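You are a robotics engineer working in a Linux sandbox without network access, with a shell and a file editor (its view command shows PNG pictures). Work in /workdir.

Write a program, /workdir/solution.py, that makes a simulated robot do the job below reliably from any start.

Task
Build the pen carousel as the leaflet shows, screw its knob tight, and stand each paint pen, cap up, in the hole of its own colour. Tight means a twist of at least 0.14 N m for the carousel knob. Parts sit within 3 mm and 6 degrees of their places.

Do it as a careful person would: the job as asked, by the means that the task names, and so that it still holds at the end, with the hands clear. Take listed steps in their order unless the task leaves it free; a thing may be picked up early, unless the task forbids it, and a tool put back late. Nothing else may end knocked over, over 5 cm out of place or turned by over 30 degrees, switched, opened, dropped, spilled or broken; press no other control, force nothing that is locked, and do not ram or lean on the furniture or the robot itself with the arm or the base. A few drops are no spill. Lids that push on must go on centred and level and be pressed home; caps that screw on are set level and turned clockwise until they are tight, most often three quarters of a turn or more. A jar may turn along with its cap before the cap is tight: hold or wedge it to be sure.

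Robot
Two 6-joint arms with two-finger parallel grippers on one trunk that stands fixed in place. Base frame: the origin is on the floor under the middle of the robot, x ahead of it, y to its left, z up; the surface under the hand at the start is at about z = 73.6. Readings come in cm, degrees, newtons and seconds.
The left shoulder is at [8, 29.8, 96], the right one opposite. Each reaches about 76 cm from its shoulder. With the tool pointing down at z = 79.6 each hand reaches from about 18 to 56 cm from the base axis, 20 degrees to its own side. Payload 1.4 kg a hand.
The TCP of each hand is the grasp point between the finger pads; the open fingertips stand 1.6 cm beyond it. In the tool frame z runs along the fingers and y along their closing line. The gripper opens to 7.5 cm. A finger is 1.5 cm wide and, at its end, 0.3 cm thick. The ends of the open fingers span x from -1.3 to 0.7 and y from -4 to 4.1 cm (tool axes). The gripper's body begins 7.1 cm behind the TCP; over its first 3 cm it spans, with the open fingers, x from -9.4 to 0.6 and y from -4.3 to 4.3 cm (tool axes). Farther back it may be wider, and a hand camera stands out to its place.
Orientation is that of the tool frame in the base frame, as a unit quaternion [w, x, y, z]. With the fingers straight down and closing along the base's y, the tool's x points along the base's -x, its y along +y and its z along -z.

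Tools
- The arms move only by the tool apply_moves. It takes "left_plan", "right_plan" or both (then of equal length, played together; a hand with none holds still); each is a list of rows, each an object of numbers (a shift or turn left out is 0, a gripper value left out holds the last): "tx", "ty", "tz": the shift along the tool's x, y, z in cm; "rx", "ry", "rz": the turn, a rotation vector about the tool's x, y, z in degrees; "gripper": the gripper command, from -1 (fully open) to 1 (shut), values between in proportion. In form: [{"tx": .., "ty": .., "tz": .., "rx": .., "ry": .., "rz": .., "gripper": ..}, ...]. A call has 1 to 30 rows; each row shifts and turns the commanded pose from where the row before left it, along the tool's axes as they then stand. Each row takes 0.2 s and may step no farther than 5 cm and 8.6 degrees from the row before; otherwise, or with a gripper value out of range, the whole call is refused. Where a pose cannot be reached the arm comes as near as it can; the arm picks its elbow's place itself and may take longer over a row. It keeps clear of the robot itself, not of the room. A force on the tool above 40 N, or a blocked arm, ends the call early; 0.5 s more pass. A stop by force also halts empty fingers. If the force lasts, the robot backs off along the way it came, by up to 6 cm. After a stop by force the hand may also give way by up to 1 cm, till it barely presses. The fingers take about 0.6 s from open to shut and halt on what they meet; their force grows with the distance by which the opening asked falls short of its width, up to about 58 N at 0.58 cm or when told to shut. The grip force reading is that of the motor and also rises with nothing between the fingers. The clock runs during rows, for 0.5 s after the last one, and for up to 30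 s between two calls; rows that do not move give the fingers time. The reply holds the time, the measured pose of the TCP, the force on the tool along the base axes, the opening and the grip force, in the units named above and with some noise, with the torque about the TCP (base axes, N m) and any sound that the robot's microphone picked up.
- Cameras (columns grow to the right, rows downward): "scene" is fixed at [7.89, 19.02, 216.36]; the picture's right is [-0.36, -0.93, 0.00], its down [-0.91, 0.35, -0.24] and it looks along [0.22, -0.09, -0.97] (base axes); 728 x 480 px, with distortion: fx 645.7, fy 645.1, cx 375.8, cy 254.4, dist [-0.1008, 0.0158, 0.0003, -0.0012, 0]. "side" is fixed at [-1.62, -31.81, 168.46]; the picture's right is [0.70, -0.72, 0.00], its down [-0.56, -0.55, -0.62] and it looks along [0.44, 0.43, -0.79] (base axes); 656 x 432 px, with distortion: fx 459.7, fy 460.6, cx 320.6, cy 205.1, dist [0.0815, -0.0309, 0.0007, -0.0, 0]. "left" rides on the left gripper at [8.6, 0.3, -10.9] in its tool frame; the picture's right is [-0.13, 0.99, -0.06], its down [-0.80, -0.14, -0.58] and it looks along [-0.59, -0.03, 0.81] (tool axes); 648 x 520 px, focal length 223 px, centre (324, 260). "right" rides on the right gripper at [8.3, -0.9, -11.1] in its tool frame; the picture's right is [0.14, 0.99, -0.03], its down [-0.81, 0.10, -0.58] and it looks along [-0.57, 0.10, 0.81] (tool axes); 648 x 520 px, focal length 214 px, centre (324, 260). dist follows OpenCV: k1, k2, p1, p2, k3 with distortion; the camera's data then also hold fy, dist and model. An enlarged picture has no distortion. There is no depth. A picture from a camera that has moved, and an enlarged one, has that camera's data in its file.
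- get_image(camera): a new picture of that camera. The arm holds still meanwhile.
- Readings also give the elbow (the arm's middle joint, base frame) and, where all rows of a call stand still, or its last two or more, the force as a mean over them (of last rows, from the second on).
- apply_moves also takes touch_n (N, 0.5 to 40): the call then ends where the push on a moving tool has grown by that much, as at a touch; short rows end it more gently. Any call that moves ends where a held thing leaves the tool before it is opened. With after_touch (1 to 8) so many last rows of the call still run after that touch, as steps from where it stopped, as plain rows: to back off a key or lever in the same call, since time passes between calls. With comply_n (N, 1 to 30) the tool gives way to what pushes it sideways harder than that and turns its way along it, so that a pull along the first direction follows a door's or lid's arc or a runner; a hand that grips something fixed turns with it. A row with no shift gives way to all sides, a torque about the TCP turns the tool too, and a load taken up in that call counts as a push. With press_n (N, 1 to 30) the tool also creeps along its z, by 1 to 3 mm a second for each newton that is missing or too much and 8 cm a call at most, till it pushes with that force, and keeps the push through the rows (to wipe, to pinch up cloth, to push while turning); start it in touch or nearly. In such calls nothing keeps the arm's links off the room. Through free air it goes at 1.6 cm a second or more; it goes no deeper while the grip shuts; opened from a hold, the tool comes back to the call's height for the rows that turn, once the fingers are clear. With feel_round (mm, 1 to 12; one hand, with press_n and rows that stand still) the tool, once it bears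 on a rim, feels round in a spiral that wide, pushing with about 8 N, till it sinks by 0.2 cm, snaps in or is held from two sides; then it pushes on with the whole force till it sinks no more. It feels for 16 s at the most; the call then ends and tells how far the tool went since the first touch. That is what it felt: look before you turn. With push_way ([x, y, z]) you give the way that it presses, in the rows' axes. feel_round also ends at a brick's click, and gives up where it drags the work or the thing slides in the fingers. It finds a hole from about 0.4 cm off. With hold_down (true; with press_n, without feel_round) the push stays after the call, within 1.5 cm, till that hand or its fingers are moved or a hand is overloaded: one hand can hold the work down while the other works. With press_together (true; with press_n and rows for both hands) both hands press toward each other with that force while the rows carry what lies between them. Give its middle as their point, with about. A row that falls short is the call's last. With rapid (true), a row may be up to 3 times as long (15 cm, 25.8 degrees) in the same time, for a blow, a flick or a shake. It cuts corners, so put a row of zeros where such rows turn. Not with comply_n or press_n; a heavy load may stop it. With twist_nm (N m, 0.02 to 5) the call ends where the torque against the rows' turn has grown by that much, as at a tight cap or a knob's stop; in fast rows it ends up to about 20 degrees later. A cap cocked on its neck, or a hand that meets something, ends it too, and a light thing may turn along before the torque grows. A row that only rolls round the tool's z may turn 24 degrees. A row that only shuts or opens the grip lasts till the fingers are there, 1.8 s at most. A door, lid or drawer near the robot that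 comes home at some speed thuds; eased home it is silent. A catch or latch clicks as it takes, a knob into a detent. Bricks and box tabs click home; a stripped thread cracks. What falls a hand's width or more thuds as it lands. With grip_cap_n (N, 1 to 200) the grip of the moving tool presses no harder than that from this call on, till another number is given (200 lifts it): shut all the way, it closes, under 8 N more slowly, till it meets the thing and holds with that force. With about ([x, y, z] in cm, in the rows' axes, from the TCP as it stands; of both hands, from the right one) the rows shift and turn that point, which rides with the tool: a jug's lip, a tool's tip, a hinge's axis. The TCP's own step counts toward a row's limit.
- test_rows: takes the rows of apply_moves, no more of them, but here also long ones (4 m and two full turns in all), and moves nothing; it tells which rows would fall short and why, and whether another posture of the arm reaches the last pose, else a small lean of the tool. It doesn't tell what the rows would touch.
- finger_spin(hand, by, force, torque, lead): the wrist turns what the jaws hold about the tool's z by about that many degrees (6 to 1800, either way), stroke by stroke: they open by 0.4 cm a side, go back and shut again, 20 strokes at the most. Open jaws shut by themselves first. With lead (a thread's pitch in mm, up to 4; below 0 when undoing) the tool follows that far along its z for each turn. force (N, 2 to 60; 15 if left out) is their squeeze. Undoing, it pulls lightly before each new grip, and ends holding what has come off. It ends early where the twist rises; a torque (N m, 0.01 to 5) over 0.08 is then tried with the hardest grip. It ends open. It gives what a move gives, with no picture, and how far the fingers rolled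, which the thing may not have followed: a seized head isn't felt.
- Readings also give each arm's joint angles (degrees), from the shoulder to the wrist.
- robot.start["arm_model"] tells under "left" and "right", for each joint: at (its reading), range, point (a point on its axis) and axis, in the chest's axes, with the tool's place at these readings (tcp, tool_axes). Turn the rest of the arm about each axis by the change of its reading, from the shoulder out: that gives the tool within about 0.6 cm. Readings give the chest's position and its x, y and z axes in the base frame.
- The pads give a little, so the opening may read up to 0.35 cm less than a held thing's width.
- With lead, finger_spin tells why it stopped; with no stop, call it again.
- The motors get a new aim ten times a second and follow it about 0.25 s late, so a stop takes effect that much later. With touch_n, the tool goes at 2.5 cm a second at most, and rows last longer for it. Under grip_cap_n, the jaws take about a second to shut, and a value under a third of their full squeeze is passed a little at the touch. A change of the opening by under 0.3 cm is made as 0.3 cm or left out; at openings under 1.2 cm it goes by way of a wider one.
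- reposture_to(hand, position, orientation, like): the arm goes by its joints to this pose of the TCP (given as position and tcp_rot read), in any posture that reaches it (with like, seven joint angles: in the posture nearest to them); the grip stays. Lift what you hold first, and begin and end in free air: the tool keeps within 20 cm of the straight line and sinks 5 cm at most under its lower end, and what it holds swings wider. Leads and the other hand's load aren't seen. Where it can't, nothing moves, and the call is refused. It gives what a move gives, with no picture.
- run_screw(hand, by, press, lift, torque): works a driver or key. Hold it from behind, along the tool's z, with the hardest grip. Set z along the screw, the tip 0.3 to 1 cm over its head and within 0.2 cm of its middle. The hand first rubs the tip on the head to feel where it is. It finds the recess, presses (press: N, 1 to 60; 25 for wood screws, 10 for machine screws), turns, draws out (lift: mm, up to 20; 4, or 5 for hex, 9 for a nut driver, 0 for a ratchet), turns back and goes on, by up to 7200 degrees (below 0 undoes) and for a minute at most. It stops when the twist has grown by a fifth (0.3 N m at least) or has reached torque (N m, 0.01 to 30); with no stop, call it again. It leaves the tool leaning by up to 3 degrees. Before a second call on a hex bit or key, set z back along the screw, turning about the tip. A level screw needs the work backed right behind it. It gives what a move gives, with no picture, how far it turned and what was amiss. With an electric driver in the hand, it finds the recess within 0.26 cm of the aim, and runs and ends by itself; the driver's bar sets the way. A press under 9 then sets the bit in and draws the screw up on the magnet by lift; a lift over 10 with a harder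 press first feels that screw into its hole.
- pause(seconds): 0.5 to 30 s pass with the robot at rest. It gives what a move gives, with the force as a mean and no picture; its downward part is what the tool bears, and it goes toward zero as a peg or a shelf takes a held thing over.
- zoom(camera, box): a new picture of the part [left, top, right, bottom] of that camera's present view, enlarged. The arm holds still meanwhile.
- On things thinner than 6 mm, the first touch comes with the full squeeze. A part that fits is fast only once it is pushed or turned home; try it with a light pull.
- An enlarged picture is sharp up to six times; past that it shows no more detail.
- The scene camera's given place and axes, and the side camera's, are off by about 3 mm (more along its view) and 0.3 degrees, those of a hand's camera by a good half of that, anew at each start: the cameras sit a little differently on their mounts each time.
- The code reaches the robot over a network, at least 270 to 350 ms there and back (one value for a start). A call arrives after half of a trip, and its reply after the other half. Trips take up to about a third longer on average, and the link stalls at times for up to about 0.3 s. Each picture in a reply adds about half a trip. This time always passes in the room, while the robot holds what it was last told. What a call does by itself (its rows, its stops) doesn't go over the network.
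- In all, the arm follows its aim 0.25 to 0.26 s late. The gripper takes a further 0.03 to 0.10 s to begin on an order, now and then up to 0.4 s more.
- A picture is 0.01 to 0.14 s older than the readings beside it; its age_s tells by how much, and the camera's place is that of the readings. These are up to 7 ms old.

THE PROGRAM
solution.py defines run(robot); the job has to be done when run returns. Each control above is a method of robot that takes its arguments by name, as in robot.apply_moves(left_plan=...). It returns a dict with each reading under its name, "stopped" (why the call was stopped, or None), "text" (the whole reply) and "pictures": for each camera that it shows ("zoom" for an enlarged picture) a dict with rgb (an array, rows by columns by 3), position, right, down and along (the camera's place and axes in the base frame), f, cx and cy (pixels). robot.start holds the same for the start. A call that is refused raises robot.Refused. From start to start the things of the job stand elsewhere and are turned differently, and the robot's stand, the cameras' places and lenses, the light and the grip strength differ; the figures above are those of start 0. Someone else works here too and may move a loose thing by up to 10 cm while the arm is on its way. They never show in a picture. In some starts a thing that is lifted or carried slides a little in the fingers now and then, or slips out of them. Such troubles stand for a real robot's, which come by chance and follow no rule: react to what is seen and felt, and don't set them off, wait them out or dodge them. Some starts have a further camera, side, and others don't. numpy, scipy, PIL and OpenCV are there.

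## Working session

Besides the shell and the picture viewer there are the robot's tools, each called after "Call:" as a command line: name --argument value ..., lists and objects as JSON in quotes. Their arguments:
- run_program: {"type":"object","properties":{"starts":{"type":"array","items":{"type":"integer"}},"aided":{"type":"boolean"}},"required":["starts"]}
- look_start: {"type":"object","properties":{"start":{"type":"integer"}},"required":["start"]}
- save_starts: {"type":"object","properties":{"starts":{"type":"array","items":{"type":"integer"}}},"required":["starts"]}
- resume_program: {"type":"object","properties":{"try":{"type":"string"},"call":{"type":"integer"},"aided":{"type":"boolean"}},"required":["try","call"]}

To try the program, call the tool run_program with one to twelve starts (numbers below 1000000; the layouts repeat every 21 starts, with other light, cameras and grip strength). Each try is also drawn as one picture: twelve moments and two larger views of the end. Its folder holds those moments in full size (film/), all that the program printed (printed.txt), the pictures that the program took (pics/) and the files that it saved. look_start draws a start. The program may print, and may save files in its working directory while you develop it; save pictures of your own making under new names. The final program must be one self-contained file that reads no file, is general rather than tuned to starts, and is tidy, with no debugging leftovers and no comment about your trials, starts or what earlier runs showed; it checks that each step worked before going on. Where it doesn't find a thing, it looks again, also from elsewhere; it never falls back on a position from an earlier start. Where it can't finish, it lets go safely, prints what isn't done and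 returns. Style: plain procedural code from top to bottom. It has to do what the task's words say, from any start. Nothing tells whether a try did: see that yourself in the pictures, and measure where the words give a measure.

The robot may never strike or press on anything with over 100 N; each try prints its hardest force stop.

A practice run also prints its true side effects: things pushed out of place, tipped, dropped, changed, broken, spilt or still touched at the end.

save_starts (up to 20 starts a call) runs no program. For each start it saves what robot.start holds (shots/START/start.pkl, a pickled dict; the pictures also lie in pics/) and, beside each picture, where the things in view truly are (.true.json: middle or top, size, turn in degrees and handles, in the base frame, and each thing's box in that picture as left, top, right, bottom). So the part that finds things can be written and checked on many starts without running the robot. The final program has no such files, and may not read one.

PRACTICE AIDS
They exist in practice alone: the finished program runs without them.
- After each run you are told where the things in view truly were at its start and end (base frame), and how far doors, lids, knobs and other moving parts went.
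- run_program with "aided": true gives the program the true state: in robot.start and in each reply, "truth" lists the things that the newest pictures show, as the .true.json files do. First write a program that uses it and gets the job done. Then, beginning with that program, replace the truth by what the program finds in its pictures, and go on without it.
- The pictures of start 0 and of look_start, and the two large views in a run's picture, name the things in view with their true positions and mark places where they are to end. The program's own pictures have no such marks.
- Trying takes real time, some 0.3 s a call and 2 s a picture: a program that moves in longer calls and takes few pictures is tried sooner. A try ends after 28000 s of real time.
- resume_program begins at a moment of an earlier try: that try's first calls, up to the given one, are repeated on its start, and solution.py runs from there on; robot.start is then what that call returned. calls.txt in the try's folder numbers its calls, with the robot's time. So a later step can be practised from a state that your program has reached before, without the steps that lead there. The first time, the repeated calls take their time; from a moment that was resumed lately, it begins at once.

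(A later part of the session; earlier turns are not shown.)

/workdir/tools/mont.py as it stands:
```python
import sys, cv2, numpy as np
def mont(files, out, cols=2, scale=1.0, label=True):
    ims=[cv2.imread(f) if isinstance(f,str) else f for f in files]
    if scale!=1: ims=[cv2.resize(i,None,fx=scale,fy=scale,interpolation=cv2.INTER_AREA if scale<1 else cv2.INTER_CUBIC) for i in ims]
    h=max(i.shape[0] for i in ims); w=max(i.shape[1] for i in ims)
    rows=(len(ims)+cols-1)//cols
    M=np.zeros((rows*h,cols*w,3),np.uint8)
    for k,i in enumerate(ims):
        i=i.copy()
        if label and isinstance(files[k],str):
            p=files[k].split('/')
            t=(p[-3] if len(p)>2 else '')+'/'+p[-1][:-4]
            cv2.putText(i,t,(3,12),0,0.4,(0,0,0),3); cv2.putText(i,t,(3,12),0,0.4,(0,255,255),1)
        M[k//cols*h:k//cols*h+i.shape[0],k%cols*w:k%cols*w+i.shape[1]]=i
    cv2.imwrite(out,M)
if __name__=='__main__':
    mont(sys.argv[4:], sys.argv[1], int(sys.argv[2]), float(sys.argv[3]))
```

View /workdir/v/a.png

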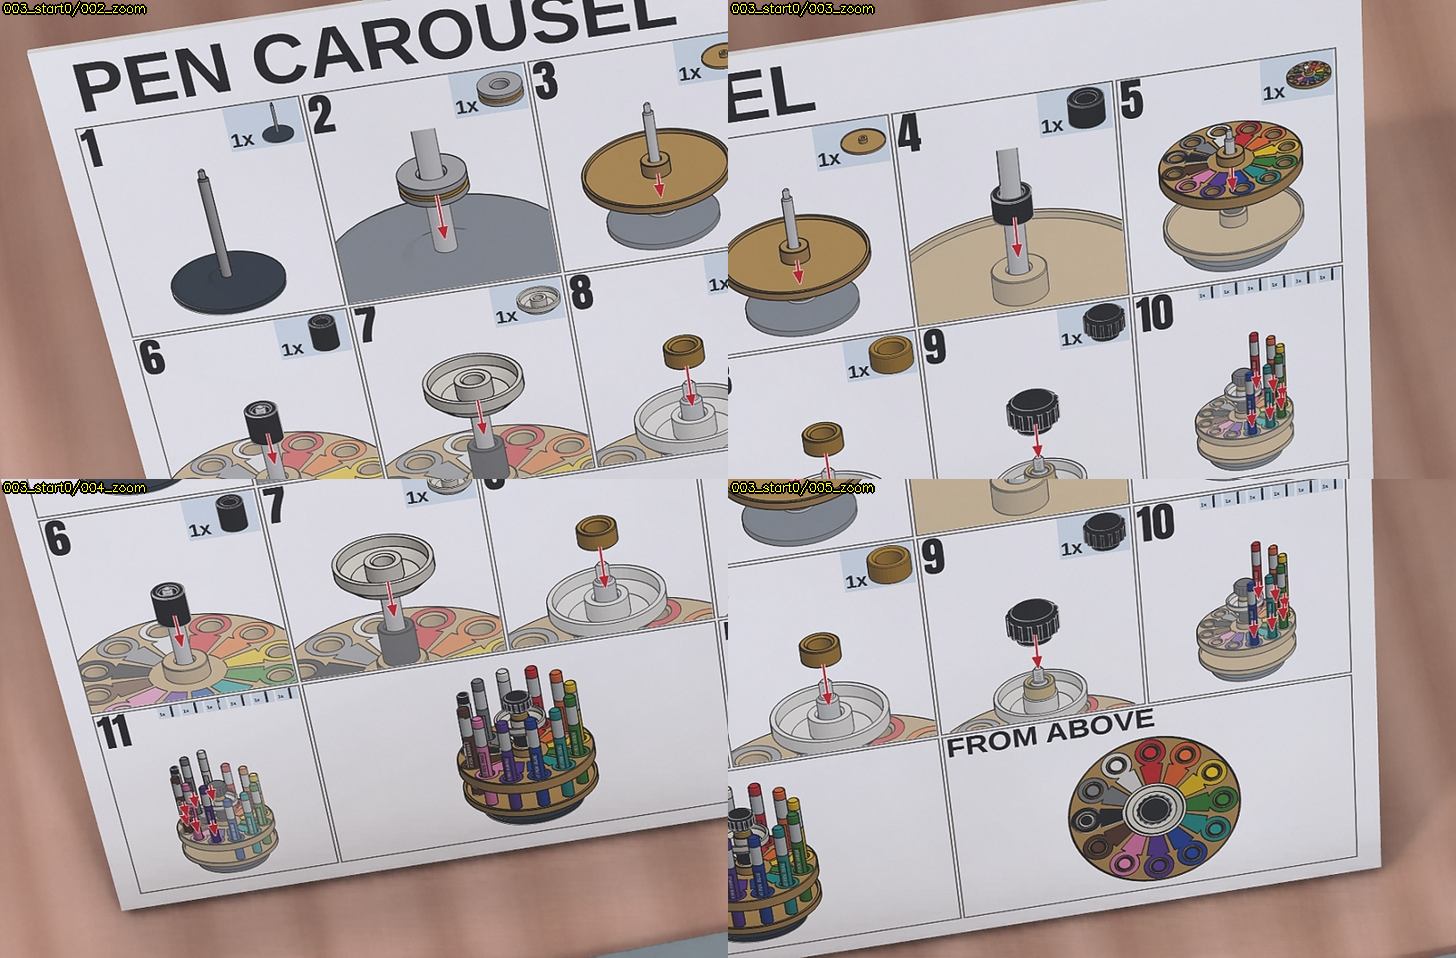

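View /workdir/v/b.png

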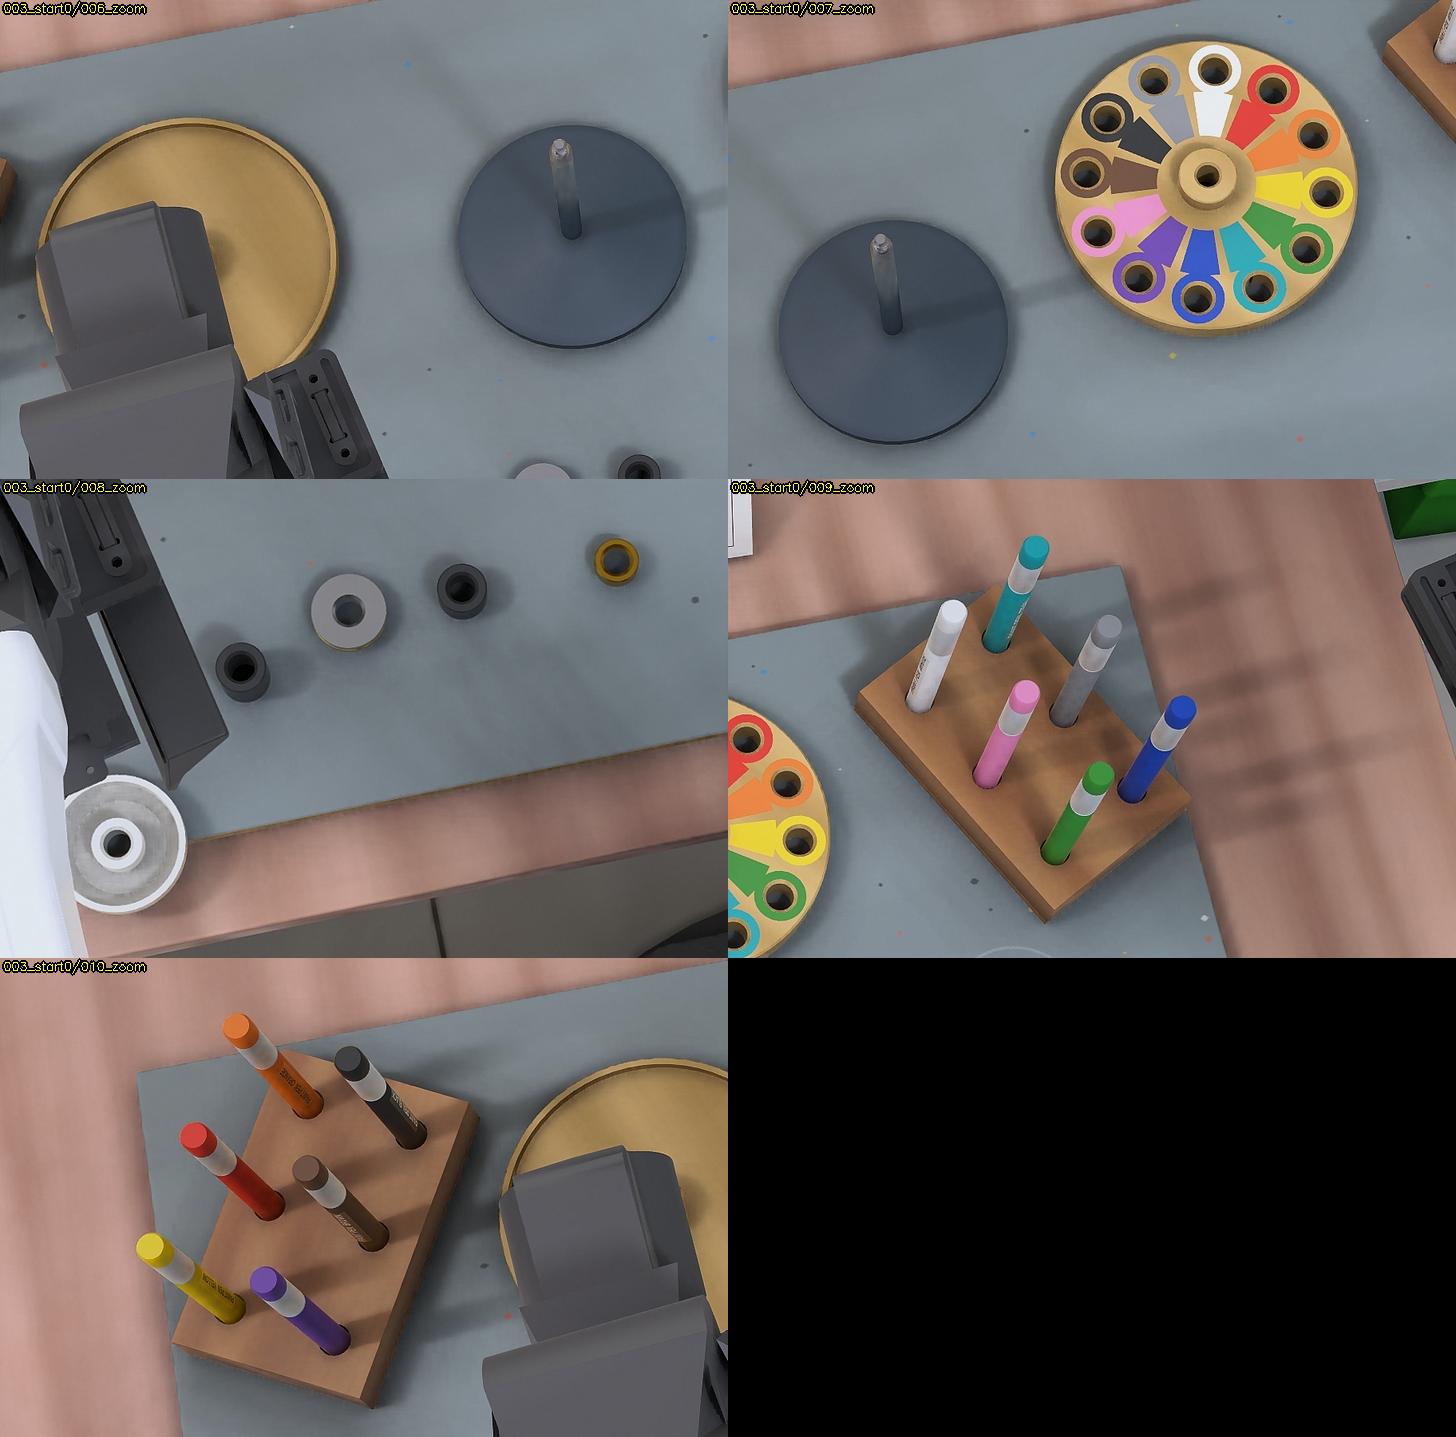

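View /workdir/v/c.png

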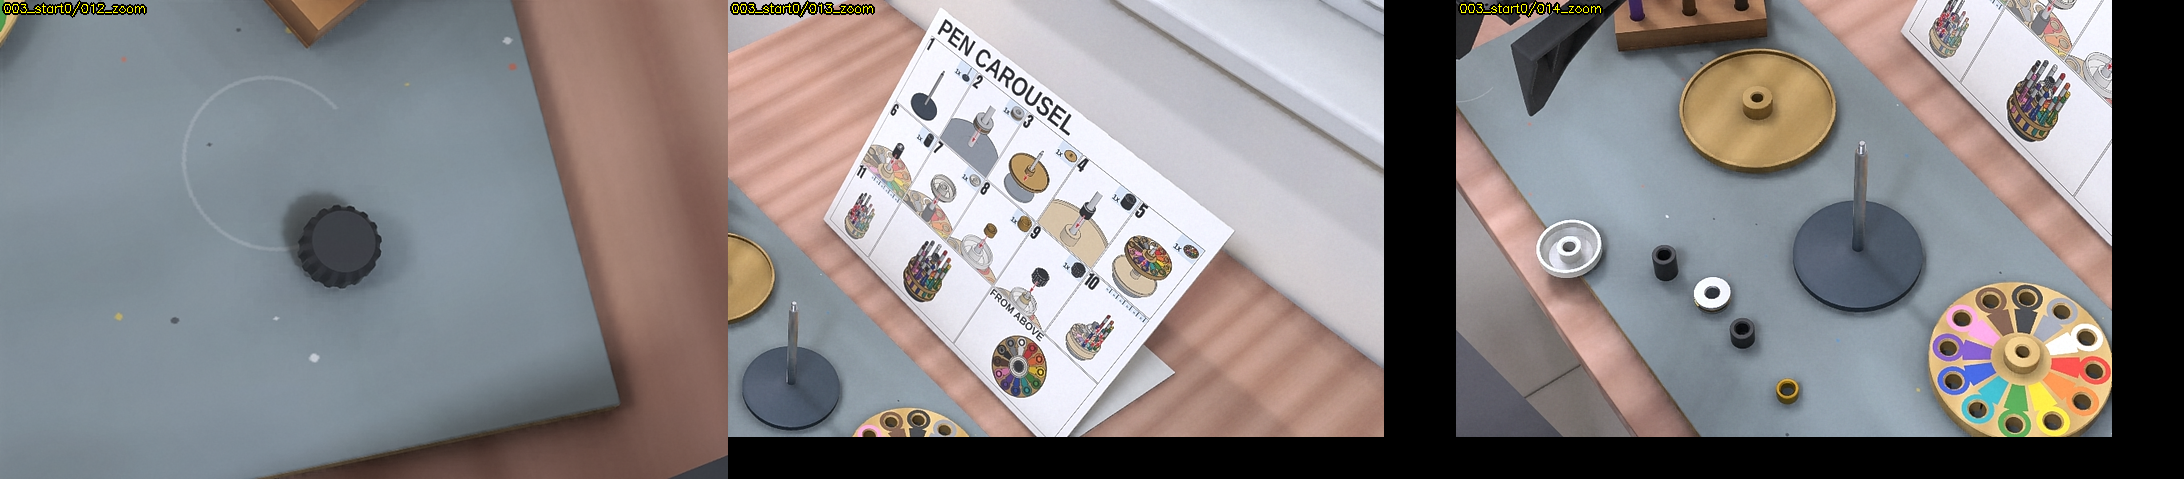

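View /workdir/runs/003_start0/film.png

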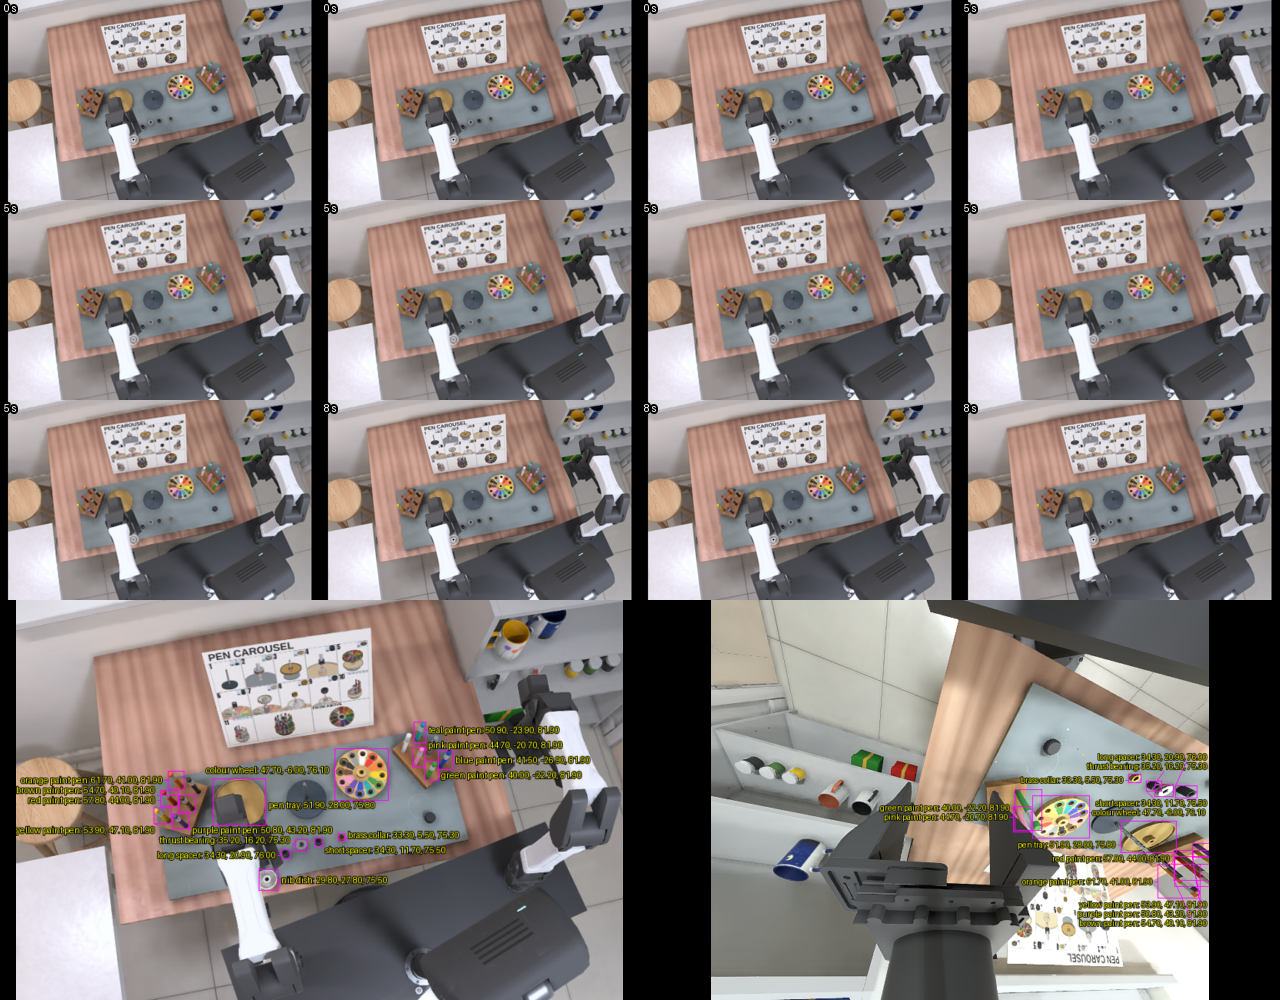

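```bash
cd /workdir; python3 tools/mont.py v/a.png 3 0.9 shots/{1,2,3,4,5,6,7,8,9}/pics/000_scene.png; python3 tools/mont.py v/b.png 3 0.9 shots/{10,11,12,13,14,15,16,17,18,19}/pics/000_scene.png
python3 - <<'EOF'
import pickle, json, numpy as np
np.set_printoptions(precision=2, suppress=True, linewidth=200)
for i in range(20):
    s=pickle.load(open(f'shots/{i}/start.pkl','rb'))
    T={t['name']:t for t in json.load(open(f'shots/{i}/pics/000_scene.true.json'))['things']}
    print(i, list(s['pictures']), s['pictures']['scene']['position'], s['pictures']['scene']['f'], s['pictures']['scene']['rgb'].shape, s['pictures'].get('side',{}).get('position'), s['left_position'], s['right_position'])
    print('    ', ' '.join(f"{n.split()[0]}{T[n]['centre'][:2]}" for n in T))
    print('    ', ' '.join(f"{n.split()[0]}{T[n]['size'][1:]}/{T[n]['tilt']}" for n in list(T)[:8]), T['pen tray']['foot_top_z'] if 'pen tray' in T else '')
EOF
```

```text
0 ['scene', 'right', 'left', 'side'] [  7.89  19.02 216.36] 645.7 (480, 728, 3) [ -1.62 -31.81 168.46] [27.8, 27.99, 99.75] [30.38, -38.72, 96.64]
     thrust[35.2, 16.2] pen[51.9, 28.0] short[34.3, 11.7] colour[47.7, -6.0] long[34.3, 20.9] nib[29.8, 27.8] brass[33.3, 5.5] red[57.8, 44.0] orange[61.7, 41.0] yellow[53.9, 47.1] green[40.0, -22.2] teal[50.9, -23.9] blue[41.5, -26.9] purple[50.8, 43.2] pink[44.7, -20.7] brown[54.7, 40.1]
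     thrust[3.0, 1.0]/0 pen[14.4, 2.2]/0 short[2.0, 1.6]/0 colour[14.6, 2.8]/0 long[2.0, 2.6]/0 nib[5.4, 1.6]/0 brass[1.8, 1.0]/0 red[1.2, 13.5]/0 [74.8, 76.9]
1 ['scene', 'right', 'left', 'side'] [ 75.41 -12.74 211.13] 632.9 (480, 728, 3) [ 48.65 -78.47 138.6 ] [28.84, 16.69, 101.67] [28.42, -43.27, 101.3]
     thrust[38.0, 0.6] pen[50.8, 17.6] short[25.9, 9.9] colour[58.1, -16.7] long[36.1, 5.5] nib[32.7, 25.0] brass[37.9, -3.0] red[54.3, -31.3] orange[46.9, 37.6] yellow[59.3, -30.7] green[37.3, 35.3] teal[59.9, -35.6] blue[64.8, -35.0] purple[42.1, 36.5] pink[43.3, 31.6] brown[48.1, 32.8]
     thrust[3.0, 1.0]/0 pen[14.4, 2.2]/0 short[2.0, 1.6]/90 colour[14.6, 2.8]/0 long[2.0, 2.6]/0 nib[5.4, 1.6]/0 brass[1.8, 1.0]/0 red[1.2, 13.5]/0 [74.3, 76.5]
2 ['scene', 'right', 'left', 'side'] [ 26.33   7.34 223.01] 602.2 (480, 728, 3) [-12.31 -73.68 178.39] [15.71, 54.92, 99.2] [31.61, -34.84, 96.16]
     thrust[27.5, 30.5] pen[45.9, 44.1] short[31.7, 36.3] colour[46.5, 9.5] long[29.1, 34.2] nib[23.3, 17.6] brass[26.3, 41.1] red[45.2, -4.8] orange[51.4, -8.9] yellow[33.7, 55.5] green[33.4, 60.7] teal[50.3, -3.8] blue[38.6, 60.9] purple[55.5, -2.7] pink[46.3, -9.9] brown[43.9, 61.2]
     thrust[3.1, 1.0]/0 pen[15.2, 2.3]/0 short[2.1, 1.7]/0 colour[15.4, 2.9]/0 long[2.1, 2.7]/0 nib[5.6, 1.7]/0 brass[1.9, 1.0]/0 red[1.3, 14.2]/0 [74.3, 76.6]
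3 ['scene', 'right', 'left', 'side'] [ 30.33 -22.61 180.29] 444.0 (480, 728, 3) [-23.36 100.8  162.92] [25.49, 35.91, 100.46] [31.63, -34.82, 96.58]
     thrust[32.3, 21.9] pen[53.3, 5.3] short[53.1, -21.4] colour[46.6, 36.6] long[32.5, 25.9] nib[23.9, 26.7] brass[33.1, 16.3] red[40.7, 56.3] orange[48.4, -10.3] yellow[59.0, -11.0] green[58.6, -16.3] teal[45.5, 50.5] blue[51.3, 55.3] purple[48.0, -15.6] pink[46.0, 55.8] brown[53.3, -16.0]
     thrust[3.2, 1.1]/0 pen[15.4, 2.3]/0 short[2.1, 1.7]/0 colour[15.6, 3.0]/0 long[2.1, 2.8]/0 nib[5.7, 1.7]/29 brass[1.9, 1.1]/0 red[1.3, 14.5]/0 [74.4, 76.8]
4 ['scene', 'right', 'left', 'side'] [  8.72  15.73 216.3 ] 620.5 (480, 728, 3) [ 97.87 -42.2  150.28] [33.52, 28.49, 96.49] [30.28, -38.91, 96.12]
     thrust[36.6, 22.9] pen[54.7, 25.5] short[45.0, 20.6] colour[54.4, -4.2] long[37.0, -6.7] nib[44.0, 35.5] brass[38.6, 4.6] red[53.2, 41.6] orange[54.2, -19.1] yellow[53.4, 46.2] green[58.0, -21.6] teal[55.5, -25.5] blue[48.7, 46.4] purple[51.6, -22.9] pink[57.8, 41.5] brown[47.7, -20.4]
     thrust[2.8, 0.9]/0 pen[13.4, 2.0]/0 short[1.9, 1.5]/0 colour[13.6, 2.6]/0 long[1.9, 2.4]/0 nib[5.0, 1.5]/0 brass[1.7, 0.9]/0 red[1.2, 12.6]/0 [74.3, 76.3]
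5 ['scene', 'right', 'left', 'side'] [  7.7   -0.7  183.83] 591.3 (480, 728, 3) [106.85  42.57 150.38] [25.25, 47.83, 97.32] [27.22, -45.06, 97.26]
     thrust[39.1, -1.8] pen[60.5, 9.6] short[36.0, -43.0] colour[49.7, -21.8] long[41.3, 10.5] nib[39.8, 21.5] brass[37.0, -5.3] red[42.3, -34.3] orange[47.0, -39.6] yellow[65.9, 31.3] green[60.3, 26.8] teal[55.9, 32.4] blue[55.3, 27.4] purple[52.0, -39.9] pink[42.0, -39.3] brown[47.3, -34.6]
     thrust[3.0, 1.0]/0 pen[14.6, 2.2]/0 short[2.0, 1.6]/0 colour[14.8, 2.8]/0 long[2.0, 2.6]/0 nib[5.5, 1.6]/0 brass[1.8, 1.0]/0 red[1.3, 13.7]/0 [75.0, 77.2]
6 ['scene', 'right', 'left', 'side'] [ 58.79  11.96 178.  ] 529.0 (480, 728, 3) [-46.66  68.66 211.57] [33.28, 21.19, 96.88] [29.05, -42.36, 96.62]
     thrust[37.3, 0.7] pen[48.0, 18.6] short[67.8, -22.8] colour[53.4, -15.5] long[38.0, 10.1] nib[29.5, 6.2] brass[36.5, -6.7] red[59.6, -32.3] orange[44.2, 38.2] yellow[41.7, 32.1] green[46.0, 33.8] teal[50.2, -27.7] blue[54.9, -27.7] purple[50.2, -32.4] pink[39.9, 36.4] brown[54.9, -32.4]
     thrust[2.8, 0.9]/0 pen[13.6, 2.1]/0 short[1.9, 1.5]/90 colour[13.7, 2.6]/0 long[1.9, 2.4]/0 nib[5.0, 1.5]/0 brass[1.7, 0.9]/0 red[1.2, 12.7]/0 [74.6, 76.6]
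7 ['scene', 'right', 'left', 'side'] [ 14.57  17.98 184.39] 472.0 (480, 728, 3) [ 69.49 -57.64 151.05] [31.29, 28.07, 102.09] [30.78, -37.92, 97.94]
     thrust[31.1, 21.3] pen[50.7, 2.0] short[30.1, -7.1] colour[44.0, 36.1] long[33.4, 27.7] nib[24.5, 32.7] brass[33.3, 11.4] red[50.0, -16.4] orange[48.0, -12.1] yellow[58.7, -12.4] green[54.4, -14.4] teal[40.1, 46.6] blue[41.5, 53.2] purple[56.7, -8.1] pink[33.5, 48.1] brown[36.1, 44.0]
     thrust[2.9, 1.0]/0 pen[13.9, 2.1]/0 short[1.9, 1.5]/0 colour[14.1, 2.7]/0 long[1.9, 2.5]/0 nib[5.2, 1.5]/0 brass[1.7, 1.0]/0 red[1.2, 13.0]/0 [76.1, 78.2]
8 ['scene', 'right', 'left', 'side'] [ 15.73   2.18 183.87] 535.6 (480, 728, 3) [ 67.29 -96.45 166.58] [21.91, 50.86, 96.79] [29.48, -41.21, 96.61]
     thrust[33.1, 7.3] pen[49.5, -14.1] short[39.2, -11.0] colour[51.8, 20.3] long[40.5, 12.4] nib[27.6, -10.9] brass[31.8, -5.3] red[44.4, -33.3] orange[47.3, 35.4] yellow[51.9, 36.9] green[53.3, 32.3] teal[48.8, 30.9] blue[42.8, -28.8] purple[48.8, -31.7] pink[47.2, -27.2] brown[44.3, 29.4]
     thrust[2.9, 1.0]/0 pen[13.8, 2.1]/0 short[1.9, 1.5]/0 colour[14.0, 2.7]/0 long[1.9, 2.5]/0 nib[5.1, 1.5]/0 brass[1.7, 1.0]/0 red[1.2, 12.9]/0 [74.6, 76.7]
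9 ['scene', 'right', 'left', 'side'] [ 31.41   4.39 186.17] 454.4 (480, 728, 3) [ 14.66  70.54 147.93] [31.93, 22.96, 97.75] [28.24, -43.14, 99.81]
     thrust[36.1, 9.3] pen[53.8, 18.0] short[36.5, -2.4] colour[55.7, -14.7] long[32.3, -25.5] nib[27.5, 3.0] brass[38.2, 13.8] red[45.6, -29.7] orange[50.6, 39.7] yellow[55.7, 38.7] green[49.5, 34.6] teal[59.8, 32.5] blue[46.6, -24.6] purple[51.7, -25.6] pink[54.7, 33.5] brown[40.4, -28.7]
     thrust[3.1, 1.0]/0 pen[15.2, 2.3]/0 short[2.1, 1.7]/0 colour[15.4, 2.9]/0 long[2.1, 2.7]/0 nib[5.6, 1.7]/19 brass[1.9, 1.0]/0 red[1.3, 14.2]/0 [75.4, 77.7]
10 ['scene', 'right', 'left', 'side'] [ 16.5   11.91 187.37] 528.5 (480, 728, 3) [ 16.19  78.21 156.18] [17.53, 53.08, 97.45] [31.15, -36.52, 97.11]
     thrust[36.2, 18.3] pen[46.5, -4.6] short[29.6, -10.5] colour[53.1, 27.3] long[37.2, 24.7] nib[27.0, 6.6] brass[34.0, 8.1] red[43.0, -18.0] orange[48.2, -22.2] yellow[52.4, -17.0] green[47.6, 47.1] teal[53.6, 44.0] blue[56.6, 50.0] purple[43.5, -22.7] pink[58.1, 45.5] brown[52.1, 48.5]
     thrust[2.8, 0.9]/0 pen[13.7, 2.1]/0 short[1.9, 1.5]/0 colour[13.9, 2.6]/0 long[1.9, 2.5]/0 nib[5.1, 1.5]/0 brass[1.7, 0.9]/0 red[1.2, 12.8]/0 [75.3, 77.4]
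11 ['scene', 'right', 'left', 'side'] [ 26.38   1.36 188.23] 579.9 (480, 728, 3) [ 33.62 -67.05 163.03] [27.76, 43.86, 96.85] [24.44, -48.97, 96.9]
     thrust[39.6, 0.7] pen[54.5, -17.3] short[65.2, -32.7] colour[49.8, 16.8] long[36.9, 8.3] nib[30.5, 2.6] brass[38.5, -8.6] red[52.5, 29.6] orange[58.4, -34.0] yellow[57.8, -28.9] green[42.6, 35.4] teal[53.8, -39.7] blue[42.2, 30.2] purple[52.8, 34.7] pink[47.4, 29.9] brown[52.7, -29.4]
     thrust[3.1, 1.0]/0 pen[14.9, 2.3]/0 short[2.1, 1.6]/0 colour[15.1, 2.9]/0 long[2.1, 2.7]/0 nib[5.6, 1.6]/0 brass[1.9, 1.0]/0 red[1.3, 14.0]/0 [74.6, 76.9]
12 ['scene', 'right', 'left', 'side'] [ 45.31 -13.29 181.86] 467.0 (480, 728, 3) [-10.7  102.1  142.05] [33.4, 25.55, 97.27] [29.36, -41.25, 96.95]
     thrust[34.3, 7.7] pen[55.5, 17.6] short[36.6, -2.4] colour[53.1, -12.8] long[37.1, 14.4] nib[35.9, 29.3] brass[37.4, -31.2] red[53.9, 36.9] orange[47.7, -26.4] yellow[49.1, 37.1] green[43.5, -28.7] teal[50.0, -30.6] blue[53.7, 32.1] purple[54.2, -28.2] pink[58.6, 36.7] brown[51.8, -24.1]
     thrust[2.9, 1.0]/0 pen[13.9, 2.1]/0 short[1.9, 1.5]/0 colour[14.1, 2.7]/0 long[1.9, 2.5]/0 nib[5.2, 1.5]/0 brass[1.7, 1.0]/0 red[1.2, 13.0]/0 [75.1, 77.2]
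13 ['scene', 'right', 'left', 'side'] [ 12.41  11.43 184.07] 536.9 (480, 728, 3) [102.16  -9.21 164.56] [25.46, 47.31, 102.72] [26.84, -45.27, 101.18]
     thrust[40.2, 11.7] pen[50.9, -10.5] short[39.2, -34.5] colour[55.8, 20.5] long[39.3, 16.0] nib[38.2, -0.5] brass[42.6, 15.4] red[52.9, 36.5] orange[47.5, -21.5] yellow[63.6, 36.8] green[52.1, -22.8] teal[44.9, -30.7] blue[49.5, -32.0] purple[54.9, 40.9] pink[57.3, 34.5] brown[46.2, -26.1]
     thrust[2.9, 1.0]/0 pen[13.8, 2.1]/0 short[1.9, 1.5]/0 colour[14.0, 2.7]/0 long[1.9, 2.5]/0 nib[5.2, 1.5]/0 brass[1.7, 1.0]/0 red[1.2, 13.0]/0 [74.3, 76.4]
14 ['scene', 'right', 'left', 'side'] [  9.13   7.53 183.82] 542.4 (480, 728, 3) [ 34.45  67.58 162.38] [23.02, 49.55, 100.37] [28.58, -42.49, 97.16]
     thrust[37.8, 7.1] pen[53.1, 17.8] short[33.6, -28.8] colour[51.2, -16.5] long[39.3, 14.3] nib[35.0, 27.5] brass[37.4, -2.1] red[42.7, -29.9] orange[43.4, -34.9] yellow[47.8, -29.2] green[56.8, 30.1] teal[53.5, -33.6] blue[62.5, 34.5] purple[51.7, 30.8] pink[52.8, -28.5] brown[52.3, 35.8]
     thrust[3.1, 1.0]/0 pen[14.8, 2.2]/0 short[2.0, 1.6]/0 colour[15.0, 2.9]/0 long[2.0, 2.7]/0 nib[5.5, 1.6]/0 brass[1.8, 1.0]/0 red[1.3, 13.9]/0 [75.1, 77.3]
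15 ['scene', 'right', 'left', 'side'] [ 41.29  21.54 187.28] 451.2 (480, 728, 3) [ 28.28  83.71 138.64] [26.65, 5.73, 97.16] [24.72, -48.01, 100.63]
     thrust[40.5, 7.0] pen[55.7, 24.5] short[40.8, 15.2] colour[46.5, -8.8] long[31.7, -26.0] nib[32.6, 16.8] brass[36.9, 4.9] red[63.9, 33.5] orange[66.2, 38.0] yellow[57.2, 42.7] green[54.9, 38.2] teal[53.6, -24.2] blue[42.6, -26.8] purple[59.4, 35.8] pink[47.6, -28.0] brown[43.8, -21.9]
     thrust[3.0, 1.0]/0 pen[14.7, 2.2]/0 short[2.0, 1.6]/0 colour[14.9, 2.8]/0 long[2.0, 2.6]/0 nib[5.5, 1.6]/0 brass[1.8, 1.0]/0 red[1.3, 13.8]/0 [74.7, 76.9]
16 ['scene', 'right', 'left', 'side'] [ 14.54   6.66 224.49] 626.7 (480, 728, 3) [ -9.63  85.62 147.14] [25.75, 29.74, 102.8] [31.49, -34.77, 96.11]
     thrust[28.6, 32.5] pen[48.0, 17.7] short[29.4, 28.5] colour[42.8, 48.3] long[23.2, 36.4] nib[23.3, 45.1] brass[34.1, 38.0] red[39.2, 66.7] orange[49.6, -0.3] yellow[52.6, 6.7] green[44.4, 67.8] teal[54.6, 1.8] blue[35.1, 60.3] purple[57.5, 8.7] pink[40.3, 61.4] brown[34.0, 65.5]
     thrust[3.2, 1.1]/0 pen[15.5, 2.3]/0 short[2.1, 1.7]/0 colour[15.7, 3.0]/0 long[2.1, 2.8]/0 nib[5.8, 1.7]/0 brass[1.9, 1.1]/0 red[1.3, 14.5]/0 [74.3, 76.7]
17 ['scene', 'right', 'left', 'side'] [  5.17  18.82 208.76] 602.2 (480, 728, 3) [ 78.84 -54.43 151.78] [29.57, 15.4, 102.15] [28.44, -43.3, 96.57]
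     thrust[35.1, 4.7] pen[53.0, 16.5] short[43.1, -40.0] colour[52.7, -15.4] long[41.8, 11.7] nib[31.3, -11.2] brass[34.4, -4.3] red[52.9, 34.3] orange[48.9, -35.6] yellow[53.6, -35.9] green[49.2, -30.9] teal[43.5, 34.4] blue[48.1, 29.6] purple[48.2, 34.3] pink[53.9, -31.2] brown[54.2, -26.4]
     thrust[2.8, 0.9]/0 pen[13.7, 2.1]/0 short[1.9, 1.5]/0 colour[13.9, 2.6]/0 long[1.9, 2.5]/0 nib[5.1, 1.5]/0 brass[1.7, 0.9]/0 red[1.2, 12.9]/0 [74.5, 76.5]
18 ['scene', 'right', 'left', 'side'] [ 10.33   8.14 213.56] 632.9 (480, 728, 3) [ 91.17  36.22 155.76] [31.55, 10.59, 97.31] [26.38, -46.29, 97.21]
     thrust[37.2, -4.5] pen[52.0, -21.5] short[39.5, -9.7] colour[52.0, 10.2] long[41.0, 2.3] nib[29.9, 1.8] brass[38.4, -40.2] red[50.5, -38.9] orange[56.2, 29.9] yellow[57.5, 25.2] green[47.1, -35.5] teal[48.2, 22.7] blue[52.8, 23.9] purple[47.1, -42.3] pink[43.7, -38.9] brown[50.5, -45.7]
     thrust[2.9, 1.0]/0 pen[13.9, 2.1]/0 short[1.9, 1.5]/0 colour[14.1, 2.7]/0 long[1.9, 2.5]/0 nib[5.2, 1.5]/20 brass[1.7, 1.0]/0 red[1.2, 13.1]/0 [75.1, 77.2]
19 ['scene', 'right', 'left', 'side'] [  8.39   0.12 186.74] 543.1 (480, 728, 3) [ 89.17  62.37 150.93] [22.47, 49.91, 98.27] [29.1, -42.02, 101.07]
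     thrust[33.9, 16.3] pen[49.3, 29.4] short[30.6, 10.0] colour[49.2, -3.6] long[36.0, 24.1] nib[29.0, 18.7] brass[36.2, 9.5] red[51.4, -16.6] orange[54.3, -20.5] yellow[47.1, 46.9] green[52.0, 42.0] teal[42.2, 42.1] blue[42.2, 47.0] purple[47.1, 42.0] pink[52.0, 46.9] brown[43.5, -22.4]
     thrust[2.9, 1.0]/0 pen[14.2, 2.2]/0 short[2.0, 1.6]/0 colour[14.4, 2.7]/0 long[2.0, 2.5]/0 nib[5.3, 1.6]/0 brass[1.8, 1.0]/0 red[1.2, 13.3]/0 [76.0, 78.1]
```

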